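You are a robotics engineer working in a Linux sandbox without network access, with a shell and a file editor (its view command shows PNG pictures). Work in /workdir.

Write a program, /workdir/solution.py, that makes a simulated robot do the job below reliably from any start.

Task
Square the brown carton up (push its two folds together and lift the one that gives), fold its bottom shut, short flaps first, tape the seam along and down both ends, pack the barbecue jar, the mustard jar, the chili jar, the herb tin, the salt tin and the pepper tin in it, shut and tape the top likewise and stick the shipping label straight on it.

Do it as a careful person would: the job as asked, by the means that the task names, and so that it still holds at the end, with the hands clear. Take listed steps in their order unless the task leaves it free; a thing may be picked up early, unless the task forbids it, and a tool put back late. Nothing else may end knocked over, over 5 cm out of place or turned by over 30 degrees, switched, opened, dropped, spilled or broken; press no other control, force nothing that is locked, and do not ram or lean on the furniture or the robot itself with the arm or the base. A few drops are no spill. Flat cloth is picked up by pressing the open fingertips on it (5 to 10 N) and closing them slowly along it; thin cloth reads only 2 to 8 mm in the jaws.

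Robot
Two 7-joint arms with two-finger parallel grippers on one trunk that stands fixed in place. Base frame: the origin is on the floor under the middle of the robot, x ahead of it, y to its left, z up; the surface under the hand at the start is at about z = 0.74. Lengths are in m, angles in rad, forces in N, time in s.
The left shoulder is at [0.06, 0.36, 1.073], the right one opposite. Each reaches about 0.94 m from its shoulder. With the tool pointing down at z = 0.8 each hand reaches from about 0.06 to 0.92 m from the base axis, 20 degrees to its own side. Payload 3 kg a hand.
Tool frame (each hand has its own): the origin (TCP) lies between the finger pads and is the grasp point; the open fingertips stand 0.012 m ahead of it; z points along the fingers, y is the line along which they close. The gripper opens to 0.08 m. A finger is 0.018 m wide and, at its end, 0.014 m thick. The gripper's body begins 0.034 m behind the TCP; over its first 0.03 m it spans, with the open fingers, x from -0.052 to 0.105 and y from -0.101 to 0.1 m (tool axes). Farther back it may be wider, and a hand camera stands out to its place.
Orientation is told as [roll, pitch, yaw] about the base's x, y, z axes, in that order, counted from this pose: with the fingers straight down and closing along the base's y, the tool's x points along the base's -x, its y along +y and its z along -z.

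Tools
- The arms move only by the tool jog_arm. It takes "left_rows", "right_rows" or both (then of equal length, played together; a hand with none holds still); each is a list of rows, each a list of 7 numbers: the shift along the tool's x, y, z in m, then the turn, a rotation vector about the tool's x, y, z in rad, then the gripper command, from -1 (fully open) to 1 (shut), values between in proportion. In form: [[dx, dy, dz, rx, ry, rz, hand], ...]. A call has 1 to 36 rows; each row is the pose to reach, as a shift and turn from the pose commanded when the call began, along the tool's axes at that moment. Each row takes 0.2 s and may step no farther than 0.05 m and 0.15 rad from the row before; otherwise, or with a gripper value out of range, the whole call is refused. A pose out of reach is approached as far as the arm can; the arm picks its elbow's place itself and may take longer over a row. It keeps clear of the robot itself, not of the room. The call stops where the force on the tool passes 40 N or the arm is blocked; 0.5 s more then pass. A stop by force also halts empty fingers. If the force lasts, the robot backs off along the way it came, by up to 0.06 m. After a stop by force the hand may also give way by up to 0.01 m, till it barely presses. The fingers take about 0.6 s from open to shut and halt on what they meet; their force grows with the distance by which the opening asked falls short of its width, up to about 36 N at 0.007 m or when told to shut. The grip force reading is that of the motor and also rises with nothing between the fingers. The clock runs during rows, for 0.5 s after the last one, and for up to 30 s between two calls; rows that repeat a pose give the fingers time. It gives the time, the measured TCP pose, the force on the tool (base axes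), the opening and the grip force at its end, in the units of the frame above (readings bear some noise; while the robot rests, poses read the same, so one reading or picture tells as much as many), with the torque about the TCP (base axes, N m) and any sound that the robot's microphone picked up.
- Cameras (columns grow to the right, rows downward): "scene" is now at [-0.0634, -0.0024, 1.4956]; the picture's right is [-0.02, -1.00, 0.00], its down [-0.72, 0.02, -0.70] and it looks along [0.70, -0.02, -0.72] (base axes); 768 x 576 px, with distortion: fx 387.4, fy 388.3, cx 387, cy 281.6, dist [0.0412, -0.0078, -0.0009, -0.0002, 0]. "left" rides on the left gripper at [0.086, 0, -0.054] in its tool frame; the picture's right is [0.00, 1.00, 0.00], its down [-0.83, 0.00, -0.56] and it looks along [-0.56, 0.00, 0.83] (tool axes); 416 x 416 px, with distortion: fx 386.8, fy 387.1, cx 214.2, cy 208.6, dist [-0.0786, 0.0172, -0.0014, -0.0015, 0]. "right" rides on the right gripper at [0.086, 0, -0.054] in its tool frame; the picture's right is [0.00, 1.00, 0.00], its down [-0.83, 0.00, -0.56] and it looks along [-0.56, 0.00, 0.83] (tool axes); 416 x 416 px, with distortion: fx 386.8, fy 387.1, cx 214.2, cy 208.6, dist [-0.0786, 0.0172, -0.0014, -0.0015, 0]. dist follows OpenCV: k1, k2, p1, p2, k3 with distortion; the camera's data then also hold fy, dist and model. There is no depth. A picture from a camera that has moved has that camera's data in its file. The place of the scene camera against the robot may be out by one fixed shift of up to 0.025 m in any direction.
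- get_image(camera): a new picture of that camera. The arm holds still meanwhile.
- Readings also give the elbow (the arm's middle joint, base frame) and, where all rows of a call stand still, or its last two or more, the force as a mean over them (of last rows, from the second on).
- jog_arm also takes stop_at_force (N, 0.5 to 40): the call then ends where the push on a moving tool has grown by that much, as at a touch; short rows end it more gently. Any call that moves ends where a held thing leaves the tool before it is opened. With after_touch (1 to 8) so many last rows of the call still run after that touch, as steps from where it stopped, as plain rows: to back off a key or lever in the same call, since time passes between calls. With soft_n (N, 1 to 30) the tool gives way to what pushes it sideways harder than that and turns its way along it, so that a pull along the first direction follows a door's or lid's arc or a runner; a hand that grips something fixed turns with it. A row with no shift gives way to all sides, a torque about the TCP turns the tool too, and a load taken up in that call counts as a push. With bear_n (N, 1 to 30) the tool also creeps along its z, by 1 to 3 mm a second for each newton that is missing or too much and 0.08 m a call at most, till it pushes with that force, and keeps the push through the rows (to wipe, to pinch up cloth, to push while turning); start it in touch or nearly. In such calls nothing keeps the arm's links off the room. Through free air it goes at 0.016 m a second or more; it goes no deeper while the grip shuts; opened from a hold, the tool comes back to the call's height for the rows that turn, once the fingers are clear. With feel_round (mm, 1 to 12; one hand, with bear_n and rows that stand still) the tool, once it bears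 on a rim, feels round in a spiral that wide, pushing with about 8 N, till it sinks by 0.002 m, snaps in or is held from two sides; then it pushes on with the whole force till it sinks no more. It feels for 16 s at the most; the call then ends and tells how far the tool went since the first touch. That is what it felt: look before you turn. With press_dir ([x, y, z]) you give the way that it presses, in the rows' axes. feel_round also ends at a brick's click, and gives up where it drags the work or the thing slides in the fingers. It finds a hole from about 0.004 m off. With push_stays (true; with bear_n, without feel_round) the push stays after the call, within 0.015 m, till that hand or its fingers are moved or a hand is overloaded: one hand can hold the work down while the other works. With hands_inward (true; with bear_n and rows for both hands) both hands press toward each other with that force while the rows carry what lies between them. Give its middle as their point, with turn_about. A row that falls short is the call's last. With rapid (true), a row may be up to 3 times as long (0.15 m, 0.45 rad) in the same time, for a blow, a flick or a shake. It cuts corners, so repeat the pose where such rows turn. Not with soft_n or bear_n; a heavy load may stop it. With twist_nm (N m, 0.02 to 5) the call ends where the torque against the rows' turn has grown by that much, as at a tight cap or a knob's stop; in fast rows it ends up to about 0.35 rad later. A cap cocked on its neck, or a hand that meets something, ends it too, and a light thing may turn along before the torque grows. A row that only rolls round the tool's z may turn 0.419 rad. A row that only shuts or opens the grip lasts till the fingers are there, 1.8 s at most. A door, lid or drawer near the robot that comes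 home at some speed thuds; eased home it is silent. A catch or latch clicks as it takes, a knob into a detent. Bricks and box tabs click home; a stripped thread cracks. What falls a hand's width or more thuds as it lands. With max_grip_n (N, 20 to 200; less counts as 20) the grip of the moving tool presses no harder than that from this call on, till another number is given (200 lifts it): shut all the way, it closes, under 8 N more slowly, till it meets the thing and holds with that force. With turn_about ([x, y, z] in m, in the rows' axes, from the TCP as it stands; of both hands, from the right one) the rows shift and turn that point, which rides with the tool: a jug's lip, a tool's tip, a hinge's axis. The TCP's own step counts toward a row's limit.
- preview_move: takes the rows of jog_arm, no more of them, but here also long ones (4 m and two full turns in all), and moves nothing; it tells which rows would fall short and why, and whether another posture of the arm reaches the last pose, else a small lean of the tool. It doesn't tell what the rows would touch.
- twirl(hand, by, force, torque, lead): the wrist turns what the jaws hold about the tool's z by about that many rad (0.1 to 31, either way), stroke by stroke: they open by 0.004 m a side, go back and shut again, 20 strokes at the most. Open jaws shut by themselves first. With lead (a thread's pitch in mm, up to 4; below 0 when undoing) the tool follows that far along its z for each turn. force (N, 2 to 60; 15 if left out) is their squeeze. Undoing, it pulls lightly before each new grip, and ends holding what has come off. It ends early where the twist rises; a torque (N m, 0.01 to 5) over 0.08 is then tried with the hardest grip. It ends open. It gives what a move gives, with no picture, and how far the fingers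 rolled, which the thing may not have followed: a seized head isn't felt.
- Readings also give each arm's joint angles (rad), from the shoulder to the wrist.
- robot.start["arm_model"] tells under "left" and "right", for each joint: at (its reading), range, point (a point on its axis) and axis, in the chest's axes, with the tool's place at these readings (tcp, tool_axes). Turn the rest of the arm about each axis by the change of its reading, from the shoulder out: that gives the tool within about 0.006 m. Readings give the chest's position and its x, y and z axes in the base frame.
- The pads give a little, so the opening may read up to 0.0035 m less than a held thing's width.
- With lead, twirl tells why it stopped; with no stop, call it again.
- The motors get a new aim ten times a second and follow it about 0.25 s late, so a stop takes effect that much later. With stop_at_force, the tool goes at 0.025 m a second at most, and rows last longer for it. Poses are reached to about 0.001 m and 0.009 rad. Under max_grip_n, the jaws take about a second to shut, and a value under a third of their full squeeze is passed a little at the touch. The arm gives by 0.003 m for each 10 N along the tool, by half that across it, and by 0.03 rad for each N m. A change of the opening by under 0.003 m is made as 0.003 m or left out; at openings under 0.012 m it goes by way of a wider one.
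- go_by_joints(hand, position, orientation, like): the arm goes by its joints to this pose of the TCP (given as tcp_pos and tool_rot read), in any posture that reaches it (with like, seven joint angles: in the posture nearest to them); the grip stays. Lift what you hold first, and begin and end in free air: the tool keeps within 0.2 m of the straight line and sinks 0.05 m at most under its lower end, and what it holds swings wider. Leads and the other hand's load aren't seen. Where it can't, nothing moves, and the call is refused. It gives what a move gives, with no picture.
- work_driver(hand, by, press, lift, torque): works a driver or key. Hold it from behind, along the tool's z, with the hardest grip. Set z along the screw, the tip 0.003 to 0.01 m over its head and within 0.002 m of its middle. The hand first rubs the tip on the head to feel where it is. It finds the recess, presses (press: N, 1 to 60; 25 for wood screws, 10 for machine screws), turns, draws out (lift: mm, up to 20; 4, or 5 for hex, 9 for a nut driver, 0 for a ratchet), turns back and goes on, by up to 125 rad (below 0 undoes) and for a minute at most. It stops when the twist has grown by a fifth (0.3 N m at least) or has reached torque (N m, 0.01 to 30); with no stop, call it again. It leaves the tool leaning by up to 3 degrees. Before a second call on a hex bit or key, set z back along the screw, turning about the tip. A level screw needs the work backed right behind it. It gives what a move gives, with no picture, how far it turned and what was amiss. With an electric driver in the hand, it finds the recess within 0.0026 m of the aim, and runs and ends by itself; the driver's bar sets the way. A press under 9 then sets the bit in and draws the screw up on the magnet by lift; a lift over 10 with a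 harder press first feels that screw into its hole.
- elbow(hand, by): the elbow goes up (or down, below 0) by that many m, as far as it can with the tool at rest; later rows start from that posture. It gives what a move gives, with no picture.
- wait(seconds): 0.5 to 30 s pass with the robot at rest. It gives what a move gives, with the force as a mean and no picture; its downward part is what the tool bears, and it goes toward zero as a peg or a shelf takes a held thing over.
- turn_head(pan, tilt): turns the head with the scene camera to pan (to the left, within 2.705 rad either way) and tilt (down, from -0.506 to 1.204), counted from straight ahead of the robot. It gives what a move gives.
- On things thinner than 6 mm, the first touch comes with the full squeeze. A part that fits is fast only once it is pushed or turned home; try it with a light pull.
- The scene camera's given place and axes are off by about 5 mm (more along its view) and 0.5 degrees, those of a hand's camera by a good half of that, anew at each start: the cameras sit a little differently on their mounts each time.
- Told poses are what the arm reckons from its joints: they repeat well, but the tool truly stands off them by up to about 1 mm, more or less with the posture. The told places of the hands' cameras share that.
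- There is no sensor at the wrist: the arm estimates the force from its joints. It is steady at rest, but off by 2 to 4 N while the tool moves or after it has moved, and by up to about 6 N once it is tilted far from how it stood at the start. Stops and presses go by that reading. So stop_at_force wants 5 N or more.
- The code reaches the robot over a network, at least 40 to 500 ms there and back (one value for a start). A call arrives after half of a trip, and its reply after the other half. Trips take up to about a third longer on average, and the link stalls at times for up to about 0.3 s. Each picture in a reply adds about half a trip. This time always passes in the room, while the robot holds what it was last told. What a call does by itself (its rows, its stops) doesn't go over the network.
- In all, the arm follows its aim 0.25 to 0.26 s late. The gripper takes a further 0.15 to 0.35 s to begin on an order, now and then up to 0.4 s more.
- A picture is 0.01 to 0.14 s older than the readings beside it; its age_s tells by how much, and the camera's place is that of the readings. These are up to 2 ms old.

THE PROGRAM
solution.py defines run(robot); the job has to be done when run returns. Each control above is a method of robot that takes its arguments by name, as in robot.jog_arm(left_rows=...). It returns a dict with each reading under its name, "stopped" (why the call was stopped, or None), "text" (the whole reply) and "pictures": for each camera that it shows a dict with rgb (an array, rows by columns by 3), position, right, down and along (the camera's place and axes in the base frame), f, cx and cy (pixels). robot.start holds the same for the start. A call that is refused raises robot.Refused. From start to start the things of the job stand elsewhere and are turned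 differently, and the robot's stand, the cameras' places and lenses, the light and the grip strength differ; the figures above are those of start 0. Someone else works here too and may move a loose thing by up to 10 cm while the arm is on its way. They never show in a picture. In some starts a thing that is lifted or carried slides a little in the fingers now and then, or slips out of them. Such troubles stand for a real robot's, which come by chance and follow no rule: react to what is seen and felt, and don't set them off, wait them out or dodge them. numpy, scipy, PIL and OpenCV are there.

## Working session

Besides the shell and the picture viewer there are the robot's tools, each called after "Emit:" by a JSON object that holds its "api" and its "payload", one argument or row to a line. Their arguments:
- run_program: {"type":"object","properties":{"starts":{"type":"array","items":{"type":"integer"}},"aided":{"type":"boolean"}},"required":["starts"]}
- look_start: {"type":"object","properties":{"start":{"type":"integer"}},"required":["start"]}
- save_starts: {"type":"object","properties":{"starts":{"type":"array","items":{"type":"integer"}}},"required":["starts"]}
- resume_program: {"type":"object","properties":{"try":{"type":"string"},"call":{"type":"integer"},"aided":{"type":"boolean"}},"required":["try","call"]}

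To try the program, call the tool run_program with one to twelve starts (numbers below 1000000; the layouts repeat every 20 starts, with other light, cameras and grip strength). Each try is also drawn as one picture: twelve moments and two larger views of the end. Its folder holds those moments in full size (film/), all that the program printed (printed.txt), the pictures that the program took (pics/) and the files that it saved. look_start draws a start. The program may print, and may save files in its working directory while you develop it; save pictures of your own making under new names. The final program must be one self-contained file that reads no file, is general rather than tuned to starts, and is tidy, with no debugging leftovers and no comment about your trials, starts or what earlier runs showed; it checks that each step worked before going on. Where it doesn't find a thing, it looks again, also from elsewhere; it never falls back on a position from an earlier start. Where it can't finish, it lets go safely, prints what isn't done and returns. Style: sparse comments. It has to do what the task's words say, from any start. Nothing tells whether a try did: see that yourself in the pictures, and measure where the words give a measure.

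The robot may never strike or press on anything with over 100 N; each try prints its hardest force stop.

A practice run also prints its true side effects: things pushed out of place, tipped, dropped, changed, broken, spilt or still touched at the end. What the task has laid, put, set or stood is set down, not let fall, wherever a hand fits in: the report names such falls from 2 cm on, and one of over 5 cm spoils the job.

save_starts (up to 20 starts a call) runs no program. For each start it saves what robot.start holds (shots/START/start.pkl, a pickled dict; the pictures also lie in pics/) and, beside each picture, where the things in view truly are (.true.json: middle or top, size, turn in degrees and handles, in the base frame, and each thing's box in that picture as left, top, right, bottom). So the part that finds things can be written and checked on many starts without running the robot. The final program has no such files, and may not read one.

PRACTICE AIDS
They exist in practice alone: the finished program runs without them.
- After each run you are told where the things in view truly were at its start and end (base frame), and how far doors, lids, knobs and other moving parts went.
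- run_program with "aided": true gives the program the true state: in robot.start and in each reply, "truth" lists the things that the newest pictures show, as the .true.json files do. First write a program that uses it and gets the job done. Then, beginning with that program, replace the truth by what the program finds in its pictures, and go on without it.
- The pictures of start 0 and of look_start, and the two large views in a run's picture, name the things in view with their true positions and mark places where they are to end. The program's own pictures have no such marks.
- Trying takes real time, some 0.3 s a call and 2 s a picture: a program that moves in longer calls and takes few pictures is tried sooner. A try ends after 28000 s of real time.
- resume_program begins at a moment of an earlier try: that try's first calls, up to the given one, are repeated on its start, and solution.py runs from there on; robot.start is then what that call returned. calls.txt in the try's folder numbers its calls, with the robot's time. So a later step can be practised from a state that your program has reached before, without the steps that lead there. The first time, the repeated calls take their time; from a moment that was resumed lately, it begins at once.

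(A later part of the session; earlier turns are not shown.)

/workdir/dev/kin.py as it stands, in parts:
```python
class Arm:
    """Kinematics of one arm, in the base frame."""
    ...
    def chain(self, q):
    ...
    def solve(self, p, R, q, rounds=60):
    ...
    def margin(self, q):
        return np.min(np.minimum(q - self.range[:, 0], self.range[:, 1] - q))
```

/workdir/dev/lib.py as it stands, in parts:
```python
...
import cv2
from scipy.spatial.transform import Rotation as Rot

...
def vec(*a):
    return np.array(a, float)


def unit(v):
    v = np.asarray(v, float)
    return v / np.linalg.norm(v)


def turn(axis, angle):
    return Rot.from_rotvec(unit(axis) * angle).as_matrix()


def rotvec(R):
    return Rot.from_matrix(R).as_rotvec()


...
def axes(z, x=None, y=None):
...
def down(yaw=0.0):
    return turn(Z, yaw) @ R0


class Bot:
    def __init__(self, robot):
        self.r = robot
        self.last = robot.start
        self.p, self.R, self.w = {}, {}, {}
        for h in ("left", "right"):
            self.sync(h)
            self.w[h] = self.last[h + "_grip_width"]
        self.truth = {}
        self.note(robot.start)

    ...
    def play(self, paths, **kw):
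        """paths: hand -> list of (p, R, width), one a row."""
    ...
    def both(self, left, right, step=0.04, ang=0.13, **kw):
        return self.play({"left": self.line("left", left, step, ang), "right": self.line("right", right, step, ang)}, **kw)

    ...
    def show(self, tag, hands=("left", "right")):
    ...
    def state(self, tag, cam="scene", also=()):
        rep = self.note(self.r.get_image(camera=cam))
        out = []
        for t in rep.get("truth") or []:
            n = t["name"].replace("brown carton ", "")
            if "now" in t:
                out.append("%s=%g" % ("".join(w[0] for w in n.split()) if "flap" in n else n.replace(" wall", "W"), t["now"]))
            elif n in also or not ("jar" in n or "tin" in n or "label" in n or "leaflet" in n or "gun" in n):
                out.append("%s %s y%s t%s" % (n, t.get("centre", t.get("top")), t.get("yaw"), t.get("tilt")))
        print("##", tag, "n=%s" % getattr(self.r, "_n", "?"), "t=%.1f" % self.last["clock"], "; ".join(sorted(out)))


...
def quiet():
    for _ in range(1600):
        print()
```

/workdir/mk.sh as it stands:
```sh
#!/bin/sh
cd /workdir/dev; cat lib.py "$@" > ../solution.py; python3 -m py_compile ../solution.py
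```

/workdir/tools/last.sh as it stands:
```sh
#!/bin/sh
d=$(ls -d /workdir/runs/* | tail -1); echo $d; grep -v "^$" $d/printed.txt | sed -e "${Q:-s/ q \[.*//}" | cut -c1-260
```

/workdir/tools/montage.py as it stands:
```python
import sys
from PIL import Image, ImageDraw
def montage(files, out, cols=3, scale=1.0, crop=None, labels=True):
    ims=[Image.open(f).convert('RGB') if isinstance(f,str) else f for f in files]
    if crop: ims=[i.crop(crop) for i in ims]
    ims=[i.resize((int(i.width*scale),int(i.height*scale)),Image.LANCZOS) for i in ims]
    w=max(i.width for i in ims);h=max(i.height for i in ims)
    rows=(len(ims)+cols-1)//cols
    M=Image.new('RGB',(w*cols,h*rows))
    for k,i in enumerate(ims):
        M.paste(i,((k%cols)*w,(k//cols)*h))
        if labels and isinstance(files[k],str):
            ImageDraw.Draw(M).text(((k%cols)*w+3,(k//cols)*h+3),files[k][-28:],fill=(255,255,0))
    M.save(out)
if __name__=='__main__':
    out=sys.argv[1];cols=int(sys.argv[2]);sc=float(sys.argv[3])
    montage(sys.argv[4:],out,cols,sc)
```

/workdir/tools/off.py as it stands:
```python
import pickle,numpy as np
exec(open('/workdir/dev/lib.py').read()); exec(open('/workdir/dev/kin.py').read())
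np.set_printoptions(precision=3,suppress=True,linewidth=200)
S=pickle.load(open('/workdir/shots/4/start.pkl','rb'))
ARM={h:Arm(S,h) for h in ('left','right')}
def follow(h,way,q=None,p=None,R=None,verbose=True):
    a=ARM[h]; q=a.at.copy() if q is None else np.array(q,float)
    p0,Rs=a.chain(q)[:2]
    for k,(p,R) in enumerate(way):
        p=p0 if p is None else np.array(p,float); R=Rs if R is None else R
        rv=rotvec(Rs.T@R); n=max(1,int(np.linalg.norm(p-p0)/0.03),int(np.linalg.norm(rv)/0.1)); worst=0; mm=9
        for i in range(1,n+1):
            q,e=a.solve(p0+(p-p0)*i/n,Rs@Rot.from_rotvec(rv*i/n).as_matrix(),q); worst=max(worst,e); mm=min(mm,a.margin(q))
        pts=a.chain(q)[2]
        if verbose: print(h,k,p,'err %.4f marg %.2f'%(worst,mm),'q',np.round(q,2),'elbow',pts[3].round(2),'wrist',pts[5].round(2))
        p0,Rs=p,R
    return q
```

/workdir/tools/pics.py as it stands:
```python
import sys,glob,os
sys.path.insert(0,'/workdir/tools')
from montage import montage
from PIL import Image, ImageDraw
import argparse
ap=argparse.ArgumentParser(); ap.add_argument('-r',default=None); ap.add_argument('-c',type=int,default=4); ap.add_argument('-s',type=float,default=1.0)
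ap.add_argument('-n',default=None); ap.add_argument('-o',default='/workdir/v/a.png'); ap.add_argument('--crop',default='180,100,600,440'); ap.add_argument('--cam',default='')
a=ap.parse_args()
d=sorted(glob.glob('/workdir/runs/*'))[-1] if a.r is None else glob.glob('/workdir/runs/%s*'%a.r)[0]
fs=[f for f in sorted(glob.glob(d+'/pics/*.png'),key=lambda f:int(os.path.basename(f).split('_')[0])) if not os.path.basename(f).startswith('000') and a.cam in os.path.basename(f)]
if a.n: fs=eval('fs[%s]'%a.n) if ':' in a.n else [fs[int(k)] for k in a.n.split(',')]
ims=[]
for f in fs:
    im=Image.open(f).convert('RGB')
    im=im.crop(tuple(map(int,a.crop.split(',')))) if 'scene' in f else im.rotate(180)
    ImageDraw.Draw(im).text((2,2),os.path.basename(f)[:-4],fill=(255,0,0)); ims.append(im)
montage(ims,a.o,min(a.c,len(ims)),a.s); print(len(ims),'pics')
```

Emit:
{"api": "resume_program", "payload": {
  "try": "012_start4",
  "call": 12,
  "aided": true
}}

```text
start 4: the program ran to its end; ended at 77 s after 14 calls; force stops 0; side effects: none; picture: runs/016_start4/film.png
truly, at the start (base frame, m): brown carton middle [0.585, 0.035, 0.742], turned -90.0 degrees; barbecue jar middle [0.671, 0.405, 0.777], turned -100.0 degrees; brown carton inside top [0.54, 0.035, 0.828], turned -90.0 degrees; mustard jar middle [0.768, 0.135, 0.777], turned 111.0 degrees; chili jar middle [0.772, -0.035, 0.777], turned 102.0 degrees; herb tin middle [0.582, 0.281, 0.769], turned 166.0 degrees; salt tin middle [0.483, 0.392, 0.769], turned 5.0 degrees; pepper tin middle [0.716, 0.299, 0.769], turned 125.0 degrees; shipping label middle [0.66, -0.51, 0.815], turned -90.0 degrees; brown carton back wall middle [0.585, -0.135, 0.752], turned to 178.0 degrees (shut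 90.0, open 0.0); brown carton back bottom flap middle [0.491, -0.135, 0.752], turned to 0.0 degrees (shut 90.0, open 0.0); brown carton back top flap middle [0.679, -0.135, 0.752], turned to 0.0 degrees (shut 90.0, open 0.0); brown carton right bottom flap middle [0.495, -0.17, 0.745], turned to -0.0 degrees (shut 90.0, open 0.0); red tape gun middle [0.584, -0.361, 0.769], turned 10.0 degrees; brown carton left wall middle [0.585, 0.07, 0.749], turned to 2.0 degrees (shut 90.0, open 0.0); brown carton front bottom flap middle [0.491, 0.035, 0.742], turned to 0.0 degrees (shut 90.0, open 0.0)
truly, at the end (base frame, m): brown carton middle [0.584, -0.081, 0.742], turned -90.0 degrees; barbecue jar middle [0.671, 0.405, 0.777], turned -100.0 degrees; mustard jar middle [0.768, 0.135, 0.777], turned 111.0 degrees; chili jar middle [0.772, -0.035, 0.777], turned 102.0 degrees; herb tin middle [0.582, 0.305, 0.769], turned 169.0 degrees; salt tin middle [0.483, 0.392, 0.769], turned 5.0 degrees; pepper tin middle [0.716, 0.299, 0.769], turned 125.0 degrees; shipping label middle [0.66, -0.51, 0.815], turned -90.0 degrees; brown carton right wall middle [0.584, -0.197, 0.829], turned to 93.9 degrees (shut 90.0, open 0.0); brown carton right top flap middle [0.674, -0.197, 0.828], turned to 0.0 degrees (shut 90.0, open 0.0); brown carton right bottom flap middle [0.494, -0.196, 0.828], turned to 0.0 degrees (shut 90.0, open 0.0); brown carton back wall middle [0.584, -0.069, 0.915], turned to 86.1 degrees (shut 90.0, open 0.0); red tape gun middle [0.584, -0.361, 0.769], turned 10.0 degrees; brown carton back top flap middle [0.678, -0.069, 0.915], turned to 0.0 degrees (shut 90.0, open 0.0); brown carton back bottom flap middle [0.49, -0.069, 0.915], turned to 0.0 degrees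 (shut 90.0, open 0.0); brown carton left wall middle [0.584, 0.047, 0.828], turned to 93.9 degrees (shut 90.0, open 0.0)
truly, parts that move: brown carton back wall turns from 90 (shut) to 0 (open) degrees: 178 at the start, 45 to 178 on the way, 86.1 at the end; brown carton back bottom flap turns from 90 (shut) to 0 (open) degrees: 0 at the start, 0 to 0 on the way, 0 at the end; brown carton back top flap turns from 90 (shut) to 0 (open) degrees: 0 at the start, 0 to 0 on the way, 0 at the end; brown carton right bottom flap turns from 90 (shut) to 0 (open) degrees: -0 at the start, -0 to -0 on the way, 0 at the end; brown carton left wall turns from 90 (shut) to 0 (open) degrees: 2 at the start, 2 to 93.9 on the way, 93.9 at the end; brown carton front bottom flap turns from 90 (shut) to 0 (open) degrees: 0 at the start, 0 to 0.1 on the way, 0.1 at the end; brown carton right wall turns from 90 (shut) to 0 (open) degrees: 134.9 at the start, 93.9 to 135 on the way, 93.9 at the end; brown carton right top flap turns from 90 (shut) to 0 (open) degrees: -0 at the start, -0 to -0 on the way, 0 at the end
 2.8] T [0.23, 0.07, 0.05] w 0.0501 gf 0.1 q [ 0.6  0.7  0.1  1.6 -0.7  1.5 -0.6]
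## 100 n=7 t=58.9 backW=78.7; bbf=0; brown carton [0.584, -0.081, 0.742] y-90.0 t0; btf=0; fbf=0.1; ftf=0.2; rbf=0; rightW=101.3; rtf=0
== 100 t=58.9 stopped: None
   r [ 0.585 -0.17   0.923] e [ 0 -1  1] r0.00 F [-0.8  0.   2.5] T [0.0, 0.12, 0.01] w 0.0501 gf 0.0 q [ 0.5  0.5  0.   1.8 -0.7  1.4 -0.7]
## 88 n=9 t=60.6 backW=86; bbf=0; brown carton [0.584, -0.081, 0.742] y-90.0 t0; btf=0; ftf=0.2; rbf=0; rightW=94; rtf=0
## free n=11 t=63.8 backW=86.1; bbf=0; brown carton [0.584, -0.081, 0.742] y-90.0 t0; btf=0; ftf=0.2; rbf=0; rightW=93.9; rtf=0
## free n=13 t=65.8 backW=86.1; bbf=0; brown carton [0.584, -0.081, 0.742] y-90.0 t0; btf=0; leftW=93.9; rbf=0; rightW=93.9; rtf=0
## waited n=15 t=76.5 backW=86.1; bbf=0; brown carton [0.584, -0.081, 0.742] y-90.0 t0; btf=0; leftW=93.9; rbf=0; rightW=93.9; rtf=0
```

```bash
cd /workdir && tools/last.sh | cut -c1-230
```

```text
/workdir/runs/016_start4
## 133 n=3 t=24.6 backW=45.1; bbf=0; brown carton [0.584, -0.081, 0.742] y-90.0 t0; btf=0; fbf=0.1; ftf=0.2; rbf=-0; rightW=134.9; rtf=-0
== wait t=40.3 stopped: None
   r [ 0.585 -0.087  0.877] e [0 0 0] r0.00 F [ 0.1 -1.5  2.8] T [0.23, 0.08, 0.03] w 0.0501 gf 0.1
== wait t=55.9 stopped: None
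   r [ 0.585 -0.087  0.877] e [0 0 0] r0.00 F [-0.1 -1.5  2.8] T [0.23, 0.07, 0.05] w 0.0501 gf 0.1
## 100 n=7 t=58.9 backW=78.7; bbf=0; brown carton [0.584, -0.081, 0.742] y-90.0 t0; btf=0; fbf=0.1; ftf=0.2; rbf=0; rightW=101.3; rtf=0
== 100 t=58.9 stopped: None
   r [ 0.585 -0.17   0.923] e [ 0 -1  1] r0.00 F [-0.8  0.   2.5] T [0.0, 0.12, 0.01] w 0.0501 gf 0.0
## 88 n=9 t=60.6 backW=86; bbf=0; brown carton [0.584, -0.081, 0.742] y-90.0 t0; btf=0; ftf=0.2; rbf=0; rightW=94; rtf=0
## free n=11 t=63.8 backW=86.1; bbf=0; brown carton [0.584, -0.081, 0.742] y-90.0 t0; btf=0; ftf=0.2; rbf=0; rightW=93.9; rtf=0
## free n=13 t=65.8 backW=86.1; bbf=0; brown carton [0.584, -0.081, 0.742] y-90.0 t0; btf=0; leftW=93.9; rbf=0; rightW=93.9; rtf=0
## waited n=15 t=76.5 backW=86.1; bbf=0; brown carton [0.584, -0.081, 0.742] y-90.0 t0; btf=0; leftW=93.9; rbf=0; rightW=93.9; rtf=0
```

```bash
cd /workdir
cat > dev/turn.py <<'E'

def pinch_pose(side, C, a, half, tilt, roll, w=0.04):
    """side +1: left hand. a: pinch axis, from left to right."""
    t = np.radians(tilt)
    z = side * a
    R = turn(np.cross(Z, z), t) @ turn(a, np.radians(roll)) @ axes(z, x=Z)
    p = C - z * (half + 0.011 * np.cos(t) + 0.009 * np.sin(t)) + Z * (0.011 * np.sin(t) + 0.009 * (1 - np.cos(t)))
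    return p, R, w


def pinch(b, keys, step=0.02, ang=6, **kw):
    """keys: (C, a, half, tilt, roll), the first one is where the hands are."""
    rows = []
    for k0, k1 in zip(keys, keys[1:]):
        n = max(1, math.ceil(max(np.linalg.norm(k1[0] - k0[0]) / step, abs(k1[2] - k0[2]) / min(step, 0.004), abs(k1[3] - k0[3]) / ang,
                                 abs(k1[4] - k0[4]) / ang, np.linalg.norm(k1[1] - k0[1]) / 0.05)))
        for f in np.arange(1, n + 1) / n:
            C, a, half, tilt, roll = (p + (q - p) * f for p, q in zip(k0, k1))
            rows.append([pinch_pose(s, C, unit(a), half, tilt, roll) for s in (1, -1)])
    return b.play({"left": [r[0] for r in rows], "right": [r[1] for r in rows]}, **kw)
E
cat > dev/e9.py <<'E'

def run(robot):
    b = Bot(robot)
    u = -Y; C = vec(0.584, -0.075, 0.829)
    l, r = (pinch_pose(s, C, u, 0.1237 + 0.025, 25, 0) for s in (1, -1))
    b.both([(l[0] + Z * 0.15, l[1], l[2]), l], [(r[0] + Z * 0.15, r[1], r[2]), r]); b.show("beside"); b.state("beside")
    k = [C, u, 0.1237 + 0.025, 25, 0]
    def to(**kw):
        old = list(k)
        for n, v in kw.items(): k[["C", "a", "half", "tilt", "roll"].index(n)] = v
        return [old, list(k)]
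    pinch(b, to(half=0.118)); b.show("pinched"); b.state("pinched")
    pinch(b, to(C=vec(0.53, 0.0, 0.92), tilt=0)); b.show("up"); b.state("up")
    pinch(b, to(roll=-90)); b.show("rolled"); b.state("rolled")
    pinch(b, to(C=vec(0.53, 0.0, 0.885))); b.show("low"); b.state("low")
    pinch(b, to(C=vec(0.53, 0.0, 0.874)), step=0.003); b.show("down"); b.state("down")
    pinch(b, to(half=0.14)); b.show("open"); b.state("open")
    b.both([(b.p["left"] + Z * 0.15 + Y * 0.03,), (vec(0.45, 0.33, 1.1), down())], [(b.p["right"] + Z * 0.15 - Y * 0.03,), (vec(0.45, -0.33, 1.1), down())]); b.show("off"); b.state("off")
    quiet()
E
./mk.sh turn.py e9.py; cat > /tmp/t.py <<'E'
exec(open('/workdir/tools/off.py').read()); exec(open('/workdir/dev/turn.py').read())
print(turn(-Y,np.radians(-90))@(-X))
for s,h in ((1,'left'),(-1,'right')):
    follow(h,[pinch_pose(s,vec(*C),-Y,0.12,t,r)[:2] for C,t,r in (((0.584,-0.075,0.98),25,0),((0.584,-0.075,0.829),25,0),((0.53,0,0.92),0,0),((0.53,0,0.92),0,-90),((0.53,0,0.874),0,-90),((0.53,0,0.94),0,-180),((0.53,0,0.94),0,-90),((0.53,0,0.94),0,0),((0.53,0,0.94),0,90),((0.53,0,0.94),0,180))])
E
python3 /tmp/t.py
```

```text
[-0.  0.  1.]
left 0 [0.584 0.059 0.985] err 0.0000 marg 0.73 q [0.14 0.26 0.16 2.15 1.44 1.03 0.83] elbow [0.22 0.32 1.36] wrist [0.52 0.22 1.13]
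left 1 [0.584 0.059 0.834] err 0.0000 marg 0.90 q [0.14 0.6  0.16 2.06 1.55 0.98 0.55] elbow [0.3  0.31 1.29] wrist [0.54 0.21 0.99]
left 2 [0.53  0.131 0.92 ] err 0.0000 marg 0.74 q [-0.11  0.45  0.16  2.3   1.58  1.49  0.4 ] elbow [0.27 0.37 1.32] wrist [0.5  0.34 1.  ]
left 3 [0.53  0.131 0.92 ] err 0.0001 marg 0.11 q [-0.11  0.45  0.17  2.3   1.58  1.49  1.97] elbow [0.27 0.37 1.32] wrist [0.5  0.34 1.  ]
left 4 [0.53  0.131 0.874] err 0.0000 marg 0.18 q [-0.11  0.58  0.16  2.24  1.57  1.48  1.9 ] elbow [0.3  0.37 1.29] wrist [0.5  0.34 0.96]
left 5 [0.53  0.131 0.94 ] err 0.4428 marg 0.03 q [-0.39  0.44  0.45  2.36  1.57  1.37  2.05] elbow [0.26 0.4  1.33] wrist [0.48 0.33 1.01]
left 6 [0.53  0.131 0.94 ] err 0.4123 marg 0.03 q [-0.17  0.4   0.23  2.31  1.57  1.47  2.  ] elbow [0.26 0.38 1.33] wrist [0.49 0.34 1.02]
left 7 [0.53  0.131 0.94 ] err 0.0001 marg 0.18 q [-0.17  0.4   0.23  2.31  1.57  1.47  0.43] elbow [0.26 0.38 1.33] wrist [0.49 0.34 1.02]
left 8 [0.53  0.131 0.94 ] err 0.0000 marg 0.72 q [-0.17  0.4   0.23  2.31  1.57  1.47 -1.14] elbow [0.26 0.38 1.33] wrist [0.49 0.34 1.02]
left 9 [0.53  0.131 0.94 ] err 0.0000 marg 0.72 q [-0.17  0.4   0.23  2.31  1.57  1.47 -2.71] elbow [0.26 0.38 1.33] wrist [0.49 0.34 1.02]
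right 0 [ 0.584 -0.209  0.985] err 0.0000 marg 0.83 q [ 0.04  0.21 -0.06  2.21  1.27  1.27  0.76] elbow [ 0.21 -0.36  1.36] wrist [ 0.52 -0.37  1.13]
right 1 [ 0.584 -0.209  0.834] err 0.0000 marg 0.84 q [ 0.03  0.55 -0.04  2.12  1.37  1.2   0.5 ] elbow [ 0.3  -0.36  1.3 ] wrist [ 0.54 -0.36  0.99]
right 2 [ 0.53  -0.131  0.92 ] err 0.0000 marg 0.74 q [-0.04  0.45  0.09  2.29  1.6   1.52  0.4 ] elbow [ 0.27 -0.36  1.32] wrist [ 0.5  -0.34  1.  ]
right 3 [ 0.53  -0.131  0.92 ] err 0.0001 marg 0.11 q [-0.05  0.45  0.1   2.29  1.59  1.51  1.97] elbow [ 0.27 -0.36  1.32] wrist [ 0.5  -0.34  1.  ]
right 4 [ 0.53  -0.131  0.874] err 0.0000 marg 0.18 q [-0.04  0.57  0.09  2.24  1.59  1.51  1.9 ] elbow [ 0.3  -0.36  1.29] wrist [ 0.5  -0.34  0.96]
right 5 [ 0.53  -0.131  0.94 ] err 0.4428 marg 0.03 q [-0.39  0.44  0.46  2.36  1.57  1.37  2.05] elbow [ 0.26 -0.4   1.33] wrist [ 0.48 -0.33  1.01]
right 6 [ 0.53  -0.131  0.94 ] err 0.4123 marg 0.03 q [-0.17  0.4   0.23  2.31  1.57  1.47  2.  ] elbow [ 0.26 -0.38  1.33] wrist [ 0.49 -0.34  1.02]
right 7 [ 0.53  -0.131  0.94 ] err 0.0001 marg 0.18 q [-0.17  0.4   0.23  2.31  1.57  1.47  0.43] elbow [ 0.26 -0.38  1.33] wrist [ 0.49 -0.34  1.02]
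right 8 [ 0.53  -0.131  0.94 ] err 0.0000 marg 0.72 q [-0.17  0.4   0.23  2.31  1.57  1.47 -1.14] elbow [ 0.26 -0.38  1.33] wrist [ 0.49 -0.34  1.02]
right 9 [ 0.53  -0.131  0.94 ] err 0.0000 marg 0.72 q [-0.18  0.4   0.23  2.31  1.57  1.47 -2.71] elbow [ 0.26 -0.38  1.33] wrist [ 0.49 -0.34  1.02]
```

Emit:
{"api": "resume_program", "payload": {
  "try": "016_start4",
  "call": 26,
  "aided": true
}}

```text
start 4: the program crashed; ended at 85 s after 3 calls; force stops 0; side effects: none; picture: runs/017_start4/film.png
truly, at the start (base frame, m): brown carton middle [0.585, 0.035, 0.742], turned -90.0 degrees; barbecue jar middle [0.671, 0.405, 0.777], turned -100.0 degrees; brown carton inside top [0.54, 0.035, 0.828], turned -90.0 degrees; mustard jar middle [0.768, 0.135, 0.777], turned 111.0 degrees; chili jar middle [0.772, -0.035, 0.777], turned 102.0 degrees; herb tin middle [0.582, 0.281, 0.769], turned 166.0 degrees; salt tin middle [0.483, 0.392, 0.769], turned 5.0 degrees; pepper tin middle [0.716, 0.299, 0.769], turned 125.0 degrees; shipping label middle [0.66, -0.51, 0.815], turned -90.0 degrees; brown carton back wall middle [0.585, -0.135, 0.752], turned to 178.0 degrees (shut 90.0, open 0.0); brown carton back bottom flap middle [0.491, -0.135, 0.752], turned to 0.0 degrees (shut 90.0, open 0.0); brown carton back top flap middle [0.679, -0.135, 0.752], turned to 0.0 degrees (shut 90.0, open 0.0); brown carton right bottom flap middle [0.495, -0.17, 0.745], turned to -0.0 degrees (shut 90.0, open 0.0); red tape gun middle [0.584, -0.361, 0.769], turned 10.0 degrees; brown carton left wall middle [0.585, 0.07, 0.749], turned to 2.0 degrees (shut 90.0, open 0.0); brown carton front bottom flap middle [0.491, 0.035, 0.742], turned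 to 0.0 degrees (shut 90.0, open 0.0)
truly, at the end (base frame, m): brown carton middle [0.584, -0.081, 0.742], turned -90.0 degrees; barbecue jar middle [0.671, 0.405, 0.777], turned -100.0 degrees; mustard jar middle [0.768, 0.135, 0.777], turned 111.0 degrees; chili jar middle [0.772, -0.035, 0.777], turned 102.0 degrees; herb tin middle [0.582, 0.305, 0.769], turned 169.0 degrees; salt tin middle [0.483, 0.392, 0.769], turned 5.0 degrees; pepper tin middle [0.716, 0.299, 0.769], turned 125.0 degrees; shipping label middle [0.66, -0.51, 0.815], turned -90.0 degrees; brown carton left wall middle [0.584, 0.047, 0.828], turned to 93.9 degrees (shut 90.0, open 0.0); brown carton left bottom flap middle [0.494, 0.047, 0.828], turned to -0.0 degrees (shut 90.0, open 0.0); brown carton left top flap middle [0.674, 0.047, 0.828], turned to -0.0 degrees (shut 90.0, open 0.0); brown carton back wall middle [0.584, -0.069, 0.915], turned to 86.1 degrees (shut 90.0, open 0.0); brown carton right wall middle [0.584, -0.197, 0.829], turned to 93.9 degrees (shut 90.0, open 0.0); brown carton back bottom flap middle [0.49, -0.069, 0.915], turned to 0.0 degrees (shut 90.0, open 0.0); brown carton right bottom flap middle [0.494, -0.196, 0.828], turned to 0.0 degrees (shut 90.0, open 0.0); brown carton back top flap middle [0.678, -0.069, 0.915], turned to 0.0 degrees (shut 90.0, open 0.0)
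truly, parts that move: brown carton back wall turns from 90 (shut) to 0 (open) degrees: 178 at the start, 45 to 178 on the way, 86.1 at the end; brown carton back bottom flap turns from 90 (shut) to 0 (open) degrees: 0 at the start, 0 to 0 on the way, 0 at the end; brown carton back top flap turns from 90 (shut) to 0 (open) degrees: 0 at the start, 0 to 0 on the way, 0 at the end; brown carton right bottom flap turns from 90 (shut) to 0 (open) degrees: -0 at the start, -0 to -0 on the way, 0 at the end; brown carton left wall turns from 90 (shut) to 0 (open) degrees: 2 at the start, 2 to 93.9 on the way, 93.9 at the end; brown carton front bottom flap turns from 90 (shut) to 0 (open) degrees: 0 at the start, 0 to 0.1 on the way, 0.1 at the end; brown carton right wall turns from 90 (shut) to 0 (open) degrees: 134.9 at the start, 93.9 to 135 on the way, 93.9 at the end; brown carton right top flap turns from 90 (shut) to 0 (open) degrees: -0 at the start, -0 to -0 on the way, 0 at the end
== beside t=84.7 stopped: out of reach
   l [0.583 0.088 0.872] e [0 0 0] r0.00 F [-3.   0.9  0.1] T [-0.24, -0.23, 0.37] w 0.0399 gf 0.0 q [-0.4  0.6  0.7  2.1  1.3  0.8  0.6]
   r [ 0.583 -0.242  0.988] e [0 0 0] r0.00 F [ 0.   0.2 -0.5] T [-0.32, -0.21, -0.28] w 0.0399 gf 0.1 q [-1.1  1.1  1.2  1.9 -2.8 -0.6 -1.7]
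   > right hand out of reach, approached as far as the arm can: row 23 (row 23: joint 5, 6 at its end (1 is at the shoulder); short by 0.001 m and 0.14 rad)
## beside n=3 t=84.7 backW=86.1; bbf=0; brown carton [0.584, -0.081, 0.742] y-90.0 t0; btf=0; lbf=-0; leftW=93.9; ltf=-0; rbf=0; rightW=93.9
Traceback (most recent call last):
  File "solution.py", line 214, in run
    pinch(b, to(half=0.118)); b.show("pinched"); b.state("pinched")
    ~~~~~^^^^^^^^^^^^^^^^^^^
  File "solution.py", line 202, in pinch
    return b.play({"left": [r[0] for r in rows], "right": [r[1] for r in rows]}, **kw)
           ~~~~~~^^^^^^^^^^^^^^^^^^^^^^^^^^^^^^^^^^^^^^^^^^^^^^^^^^^^^^^^^^^^^^^^^^^^^
  File "solution.py", line 98, in play
    rep = self.note(self.r.jog_arm(**rows, **kw))
                    ~~~~~~~~~~~~~~^^^^^^^^^^^^^^
Refused: row 1 steps farther than a row can; nothing moved
```

```bash
cd /workdir && tail -5 runs/016_start4/calls.txt | cut -c1-100; tools/last.sh | cut -c1-230;  python3 tools/pics.py -c 4 -s 1.0 --crop 160,60,580,380
```

```text
22 63.9 s get_image
23 65.8 s jog_arm
24 65.8 s get_image
25 76.5 s wait
26 76.6 s get_image
/workdir/runs/017_start4
== beside t=84.7 stopped: out of reach
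   l [0.583 0.088 0.872] e [0 0 0] r0.00 F [-3.   0.9  0.1] T [-0.24, -0.23, 0.37] w 0.0399 gf 0.0
   r [ 0.583 -0.242  0.988] e [0 0 0] r0.00 F [ 0.   0.2 -0.5] T [-0.32, -0.21, -0.28] w 0.0399 gf 0.1
   > right hand out of reach, approached as far as the arm can: row 23 (row 23: joint 5, 6 at its end (1 is at the shoulder); short by 0.001 m and 0.14 rad)
## beside n=3 t=84.7 backW=86.1; bbf=0; brown carton [0.584, -0.081, 0.742] y-90.0 t0; btf=0; lbf=-0; leftW=93.9; ltf=-0; rbf=0; rightW=93.9
Traceback (most recent call last):
  File "solution.py", line 214, in run
    pinch(b, to(half=0.118)); b.show("pinched"); b.state("pinched")
    ~~~~~^^^^^^^^^^^^^^^^^^^
  File "solution.py", line 202, in pinch
    return b.play({"left": [r[0] for r in rows], "right": [r[1] for r in rows]}, **kw)
           ~~~~~~^^^^^^^^^^^^^^^^^^^^^^^^^^^^^^^^^^^^^^^^^^^^^^^^^^^^^^^^^^^^^^^^^^^^^
  File "solution.py", line 98, in play
    rep = self.note(self.r.jog_arm(**rows, **kw))
                    ~~~~~~~~~~~~~~^^^^^^^^^^^^^^
Refused: row 1 steps farther than a row can; nothing moved
2 pics
```

```bash
cd /workdir && cat >> dev/kin.py <<'E'

    def posture(self, p, R):
        """The plain, elbow-up posture for a pose."""
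        best = None
        for q5, q7 in ((0, 0), (0, -2.2), (1.2, 0.6), (1.2, -1.8)):
            q, e = self.solve(p, R, [0.1, 0.2, 0, 2.1, q5, 1.1, q7], 40)
            cost = 100 * e + abs(q[2]) + 0.3 * abs(q[4]) + 3 * max(0, 0.4 - self.margin(q))
            if best is None or cost < best[0]:
                best = cost, q
        return best[1]


def swing(b, h, p, R, w=None, step=0.045, ang=0.14):
    """Rows on a straight line, turning the way the joints would."""
    arm = Arm(b.r.start, h) if h not in b.arm else b.arm[h]
    b.arm[h] = arm
    q0, q1 = np.array(b.last[h + "_joint angles"]), arm.posture(p, R)
    f = np.linspace(0, 1, 9)
    Rs = [b.R[h]] + [arm.chain(q0 + (q1 - q0) * s)[1] for s in f[1:-1]] + [R]
    ps = [b.p[h] + (p - b.p[h]) * s for s in f]
    cost = np.r_[0, np.cumsum([max(np.linalg.norm(ps[i + 1] - ps[i]) / step, np.linalg.norm(rotvec(Rs[i].T @ Rs[i + 1])) / ang, 1e-3) for i in range(8)])]
    t = np.linspace(0, cost[-1], math.ceil(cost[-1]) + 1)[1:]
    turns = Slerp(cost, Rot.from_matrix(Rs))(np.minimum(t, cost[-1])).as_matrix()
    return [(b.p[h] + (p - b.p[h]) * s, Rk, b.w[h] if w is None else w) for s, Rk in zip(np.interp(t, cost, f), turns)]


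def travel(b, **goals):
    return b.play({h: swing(b, h, *g) for h, g in goals.items()})
E
python3 - <<'E'
s=open('/workdir/dev/lib.py').read()
s=s.replace("import Rotation as Rot","import Rotation as Rot, Slerp").replace("        self.truth = {}\n","        self.truth, self.arm = {}, {}\n")
s=s.replace('''print("##", tag, "n=%s" % getattr(self.r, "_n", "?"),''','''print("##", tag,''')
open('/workdir/dev/lib.py','w').write(s)
s=open('/workdir/dev/e9.py').read()
s=s.replace("b.both([(l[0] + Z * 0.15, l[1], l[2]), l], [(r[0] + Z * 0.15, r[1], r[2]), r]);","travel(b, left=(l[0] + Z * 0.2, l[1], l[2]), right=(r[0] + Z * 0.2, r[1], r[2])); b.both([l], [r]);")
open('/workdir/dev/e9.py','w').write(s)
E
cat > mk.sh <<'E'
#!/bin/sh
cd /workdir/dev; cat lib.py kin.py "$@" > ../solution.py; python3 -m py_compile ../solution.py
E
./mk.sh turn.py e9.py
```

```text
(no output)
```

Emit:
{"api": "resume_program", "payload": {
  "try": "016_start4",
  "call": 26,
  "aided": true
}}

```text
start 4: the program ran to its end; ended at 101 s after 17 calls; force stops 0; side effects: none; picture: runs/018_start4/film.png
truly, at the start (base frame, m): brown carton middle [0.585, 0.035, 0.742], turned -90.0 degrees; barbecue jar middle [0.671, 0.405, 0.777], turned -100.0 degrees; brown carton inside top [0.54, 0.035, 0.828], turned -90.0 degrees; mustard jar middle [0.768, 0.135, 0.777], turned 111.0 degrees; chili jar middle [0.772, -0.035, 0.777], turned 102.0 degrees; herb tin middle [0.582, 0.281, 0.769], turned 166.0 degrees; salt tin middle [0.483, 0.392, 0.769], turned 5.0 degrees; pepper tin middle [0.716, 0.299, 0.769], turned 125.0 degrees; shipping label middle [0.66, -0.51, 0.815], turned -90.0 degrees; brown carton back wall middle [0.585, -0.135, 0.752], turned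 to 178.0 degrees (shut 90.0, open 0.0); brown carton back bottom flap middle [0.491, -0.135, 0.752], turned to 0.0 degrees (shut 90.0, open 0.0); brown carton back top flap middle [0.679, -0.135, 0.752], turned to 0.0 degrees (shut 90.0, open 0.0); brown carton right bottom flap middle [0.495, -0.17, 0.745], turned to -0.0 degrees (shut 90.0, open 0.0); red tape gun middle [0.584, -0.361, 0.769], turned 10.0 degrees; brown carton left wall middle [0.585, 0.07, 0.749], turned to 2.0 degrees (shut 90.0, open 0.0); brown carton front bottom flap middle [0.491, 0.035, 0.742], turned to 0.0 degrees (shut 90.0, open 0.0)
truly, at the end (base frame, m): brown carton middle [0.541, -0.004, 0.742], turned -103.0 degrees; barbecue jar middle [0.671, 0.405, 0.777], turned -100.0 degrees; mustard jar middle [0.768, 0.135, 0.777], turned 111.0 degrees; chili jar middle [0.772, -0.035, 0.777], turned 102.0 degrees; herb tin middle [0.582, 0.305, 0.769], turned 169.0 degrees; salt tin middle [0.483, 0.392, 0.769], turned 5.0 degrees; pepper tin middle [0.716, 0.299, 0.769], turned 125.0 degrees; shipping label middle [0.66, -0.51, 0.815], turned -90.0 degrees; brown carton right wall middle [0.514, -0.122, 0.829], turned to 90.7 degrees (shut 90.0, open 0.0); brown carton left bottom flap middle [0.479, 0.134, 0.829], turned to 1.5 degrees (shut 90.0, open 0.0); brown carton left wall middle [0.567, 0.116, 0.829], turned to 90.7 degrees (shut 90.0, open 0.0); brown carton right top flap middle [0.602, -0.142, 0.829], turned to -0.5 degrees (shut 90.0, open 0.0); brown carton back wall middle [0.541, -0.002, 0.915], turned to 89.3 degrees (shut 90.0, open 0.0); brown carton back bottom flap middle [0.449, 0.018, 0.915], turned to -0.1 degrees (shut 90.0, open 0.0); brown carton back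 top flap middle [0.633, -0.022, 0.915], turned to 0.1 degrees (shut 90.0, open 0.0); brown carton right bottom flap middle [0.427, -0.103, 0.829], turned to 0.0 degrees (shut 90.0, open 0.0)
truly, parts that move: brown carton back wall turns from 90 (shut) to 0 (open) degrees: 178 at the start, 60.9 to 178 on the way, 89.3 at the end; brown carton back bottom flap turns from 90 (shut) to 0 (open) degrees: 0 at the start, -0.1 to 0 on the way, -0.1 at the end; brown carton back top flap turns from 90 (shut) to 0 (open) degrees: 0 at the start, 0 to 0.1 on the way, 0.1 at the end; brown carton right bottom flap turns from 90 (shut) to 0 (open) degrees: -0 at the start, -0 to -0 on the way, 0 at the end; brown carton left wall turns from 90 (shut) to 0 (open) degrees: 2 at the start, 2 to 119.1 on the way, 90.7 at the end; brown carton front bottom flap turns from 90 (shut) to 0 (open) degrees: 0 at the start, 0 to 0 on the way, 0 at the end; brown carton right wall turns from 90 (shut) to 0 (open) degrees: 93.9 at the start, 90.7 to 119.1 on the way, 90.7 at the end; brown carton right top flap turns from 90 (shut) to 0 (open) degrees: 0 at the start, -0.5 to 0 on the way, -0.5 at the end
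pen t=97.8 backW=89.3; bbf=-0.1; brown carton [0.541, -0.004, 0.742] y-103.0 t0; lbf=1.5; leftW=90.7; ltf=-0; rbf=0; rightW=90.7; rtf=-0.5
== off t=100.6 stopped: out of reach
   l [0.529 0.177 0.998] e [0 0 0] r0.00 F [-4.7  1.9  1.4] T [0.09, 0.0, 0.6] w 0.0399 gf 0.0 q [ 0.4  0.3 -0.5  2.4  1.6  1.7  2.1]
   r [ 0.529 -0.176  0.999] e [0 0 0] r0.00 F [ 1.9 -1.1 -1.3] T [-0.44, -0.25, -0.1] w 0.0399 gf 0.0 q [ 0.1  0.2 -0.1  2.4  1.5  1.6  2.1]
   > left hand out of reach, approached as far as the arm can: row 4 (row 4: joint 7 at its end (1 is at the shoulder); short by 0.027 m and 0.035 rad)
   > right hand out of reach, approached as far as the arm can: row 4 (row 4: joint 7 at its end (1 is at the shoulder); short by 0.027 m and 0.035 rad)
## off t=100.6 backW=89.3; bbf=-0.1; brown carton [0.541, -0.004, 0.742] y-103.0 t0; btf=0.1; lbf=1.5; leftW=90.7; rbf=0; rightW=90.7; rtf=-0.5
```

```bash
cd /workdir && tools/last.sh | cut -c1-230;  python3 tools/pics.py -c 4 -s 1.0 --crop 160,60,580,380
```

```text
/workdir/runs/018_start4
== beside t=84.9 stopped: None
   l [0.583 0.089 0.834] e [-1  1 -1] r0.00 F [-2.6  0.4  0.7] T [-0.19, -0.16, 0.39] w 0.0399 gf 0.0
   r [ 0.584 -0.237  0.835] e [0 0 0] r0.00 F [ 0.5  0.6 -0.3] T [-0.23, -0.08, -0.26] w 0.0399 gf 0.0
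## beside t=84.9 backW=86.1; brown carton [0.584, -0.081, 0.742] y-90.0 t0; lbf=-0; leftW=93.9; ltf=-0; rbf=0; rightW=93.9; rtf=0
== pinched t=87.2 stopped: None
   l [0.585 0.064 0.833] e [ 1  7 -1] r0.01 F [-2.7 11.3  0.1] T [-0.25, -0.12, 0.29] w 0.0399 gf 0.1
   r [ 0.585 -0.212  0.835] e [ 1 -6  1] r0.00 F [  1.6 -12.6  -1.5] T [-0.04, -0.29, -0.04] w 0.0399 gf 0.1
## pinched t=87.2 backW=86.4; brown carton [0.584, -0.08, 0.742] y-90.0 t0; lbf=-0; leftW=93.6; ltf=-0; rbf=0; rightW=93.6; rtf=0
== up t=89.4 stopped: None
   l [0.53  0.133 0.92 ] e [0 4 0] r0.01 F [-4.9  8.5  1.2] T [-0.21, 0.11, 0.61] w 0.0399 gf 0.2
   r [ 0.53  -0.131  0.92 ] e [ 0 -2  0] r0.00 F [ 1.4 -7.5 -2.9] T [-0.06, -0.06, -0.07] w 0.0402 gf 0.5
## up t=89.4 backW=67.5; bbf=0; brown carton [0.54, -0.024, 0.818] y-91.0 t9; lbf=-0; leftW=112.5; ltf=-0; rbf=0; rightW=112.5; rtf=0
== rolled t=93.1 stopped: None
   l [0.53  0.131 0.919] e [ 0  2 -1] r0.01 F [-4.2  3.5  0.6] T [0.0, 0.11, 0.55] w 0.0399 gf 0.1
   r [ 0.53  -0.129  0.921] e [0 0 1] r0.00 F [ 2.2 -3.8 -2.9] T [0.02, -0.18, -0.15] w 0.0399 gf 0.1
## rolled t=93.1 backW=60.9; brown carton [0.509, -0.008, 0.818] y-112.0 t27; inside [0.485, -0.033, 0.909] y-112.0 tNone; lbf=1; leftW=119.1; ltf=-0; rbf=0; rightW=119.1; rtf=-0.5
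== low t=94.3 stopped: None
   l [0.53  0.133 0.884] e [-1  4 -1] r0.01 F [-5.7  6.5  3.3] T [-0.36, 0.01, 0.71] w 0.0402 gf 0.7
   r [ 0.53  -0.13   0.886] e [ 0 -1  1] r0.00 F [ 2.6 -5.8  0.6] T [-0.06, -0.08, -0.08] w 0.0396 gf 0.2
## low t=94.3 backW=62.8; bbf=0; brown carton [0.546, -0.009, 0.789] y-108.0 t23; lbf=3.9; leftW=117.2; ltf=-0; rbf=0; rightW=117.2; rtf=-0.5
== down t=95.8 stopped: None
   l [0.53  0.135 0.874] e [0 6 0] r0.01 F [-5.3 10.6  4.2] T [-0.49, -0.15, 0.63] w 0.0405 gf 0.7
   r [ 0.53  -0.132  0.876] e [ 0 -3  2] r0.00 F [ 0.8 -7.5  3.4] T [-0.25, -0.25, -0.12] w 0.0393 gf 0.1
## down t=95.8 backW=65.9; bbf=-0.1; brown carton [0.546, -0.007, 0.784] y-107.0 t21; lbf=4.9; leftW=114.2; ltf=-0; rbf=0; rightW=114.2; rtf=-0.5
== open t=97.8 stopped: None
   l [0.53  0.152 0.874] e [0 1 0] r0.01 F [-5.3  0.6  0.4] T [-0.2, -0.13, 0.63] w 0.0399 gf 0.1
   r [ 0.53  -0.151  0.875] e [0 0 1] r0.00 F [ 1.6  0.2 -3.3] T [0.17, -0.23, -0.31] w 0.0399 gf 0.0
## open t=97.8 backW=89.3; bbf=-0.1; brown carton [0.541, -0.004, 0.742] y-103.0 t0; lbf=1.5; leftW=90.7; ltf=-0; rbf=0; rightW=90.7; rtf=-0.5
== off t=100.6 stopped: out of reach
   l [0.529 0.177 0.998] e [0 0 0] r0.00 F [-4.7  1.9  1.4] T [0.09, 0.0, 0.6] w 0.0399 gf 0.0
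   r [ 0.529 -0.176  0.999] e [0 0 0] r0.00 F [ 1.9 -1.1 -1.3] T [-0.44, -0.25, -0.1] w 0.0399 gf 0.0
   > left hand out of reach, approached as far as the arm can: row 4 (row 4: joint 7 at its end (1 is at the shoulder); short by 0.027 m and 0.035 rad)
   > right hand out of reach, approached as far as the arm can: row 4 (row 4: joint 7 at its end (1 is at the shoulder); short by 0.027 m and 0.035 rad)
## off t=100.6 backW=89.3; bbf=-0.1; brown carton [0.541, -0.004, 0.742] y-103.0 t0; btf=0.1; lbf=1.5; leftW=90.7; rbf=0; rightW=90.7; rtf=-0.5
9 pics
```

View /workdir/v/a.png

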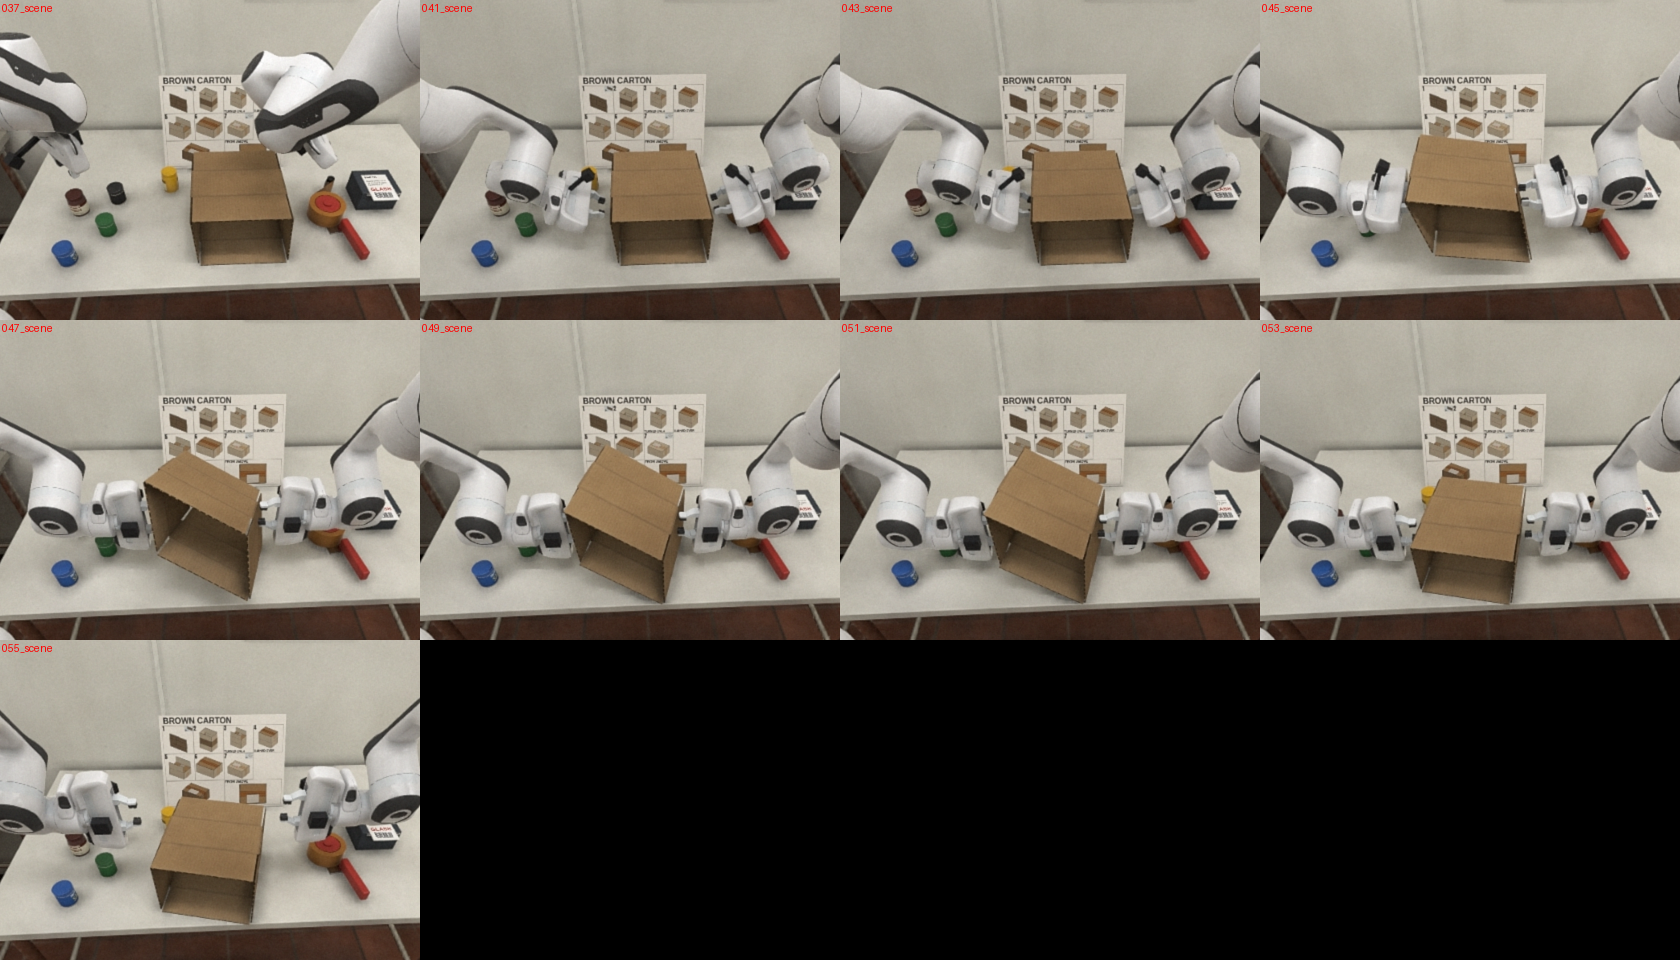

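```bash
cd /workdir && python3 - <<'E'
s=open('/workdir/dev/turn.py').read()
i=s.index("def pinch(b")
s='''
def pinch_pose(side, C, a, half, tilt, roll, w=0.07):
    """side +1: left hand. a: pinch axis, from left to right."""
    t = np.radians(tilt)
    z = side * a
    T = turn(a, np.radians(roll))
    R = T @ turn(np.cross(Z, z), t) @ axes(z, x=Z)
    p = C - z * (half + 0.011 * np.cos(t) + 0.009 * abs(np.sin(t))) + T @ Z * (0.011 * np.sin(t) + np.sign(t) * 0.009 * (1 - np.cos(t)))
    return p, R, w


'''+s[i:]
open('/workdir/dev/turn.py','w').write(s)
E
cat > dev/e9.py <<'E'

def run(robot):
    b = Bot(robot)
    u = turn(Z, np.radians(-103)) @ X; C = vec(0.541, -0.003, 0.85)
    b.both([(b.p["left"] + Y * 0.03, turn(Y, -0.4) @ b.R["left"])], [(b.p["right"] - Y * 0.03, turn(Y, -0.4) @ b.R["right"])])
    k = [C, u, 0.1237 + 0.025, 30, 45]
    l, r = (pinch_pose(s, *k) for s in (1, -1))
    travel(b, left=(l[0] + Z * 0.17, l[1], l[2]), right=(r[0] + Z * 0.17, r[1], r[2])); b.both([l], [r]); b.show("beside"); b.state("beside")
    def to(**kw):
        old = list(k)
        for n, v in kw.items(): k[["C", "a", "half", "tilt", "roll"].index(n)] = v
        return [old, list(k)]
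    pinch(b, to(half=0.116)); b.show("pinched"); b.state("pinched")
    pinch(b, to(C=C + Z * 0.02), step=0.005); b.show("up"); b.state("up")
    pinch(b, to(C=C + Z * 0.08)); b.show("up"); b.state("up")
    pinch(b, to(roll=0)); b.show("rolled"); b.state("rolled")
    pinch(b, to(roll=-45)); b.show("rolled"); b.state("rolled")
    pinch(b, to(C=vec(0.55, 0.0, 0.885))); b.show("low"); b.state("low")
    pinch(b, to(C=vec(0.55, 0.0, 0.873)), step=0.003); b.show("down"); b.state("down")
    pinch(b, to(half=0.14)); b.show("open"); b.state("open")
    b.both([(b.p["left"] + Z * 0.12 + Y * 0.03,)], [(b.p["right"] + Z * 0.12 - Y * 0.03,)])
    travel(b, left=(vec(0.45, 0.33, 1.1), down()), right=(vec(0.45, -0.33, 1.1), down())); b.show("off"); b.state("off")
    quiet()
E
./mk.sh turn.py e9.py; tail -1 runs/018_start4/calls.txt
```

```text
43 100.7 s get_image
```

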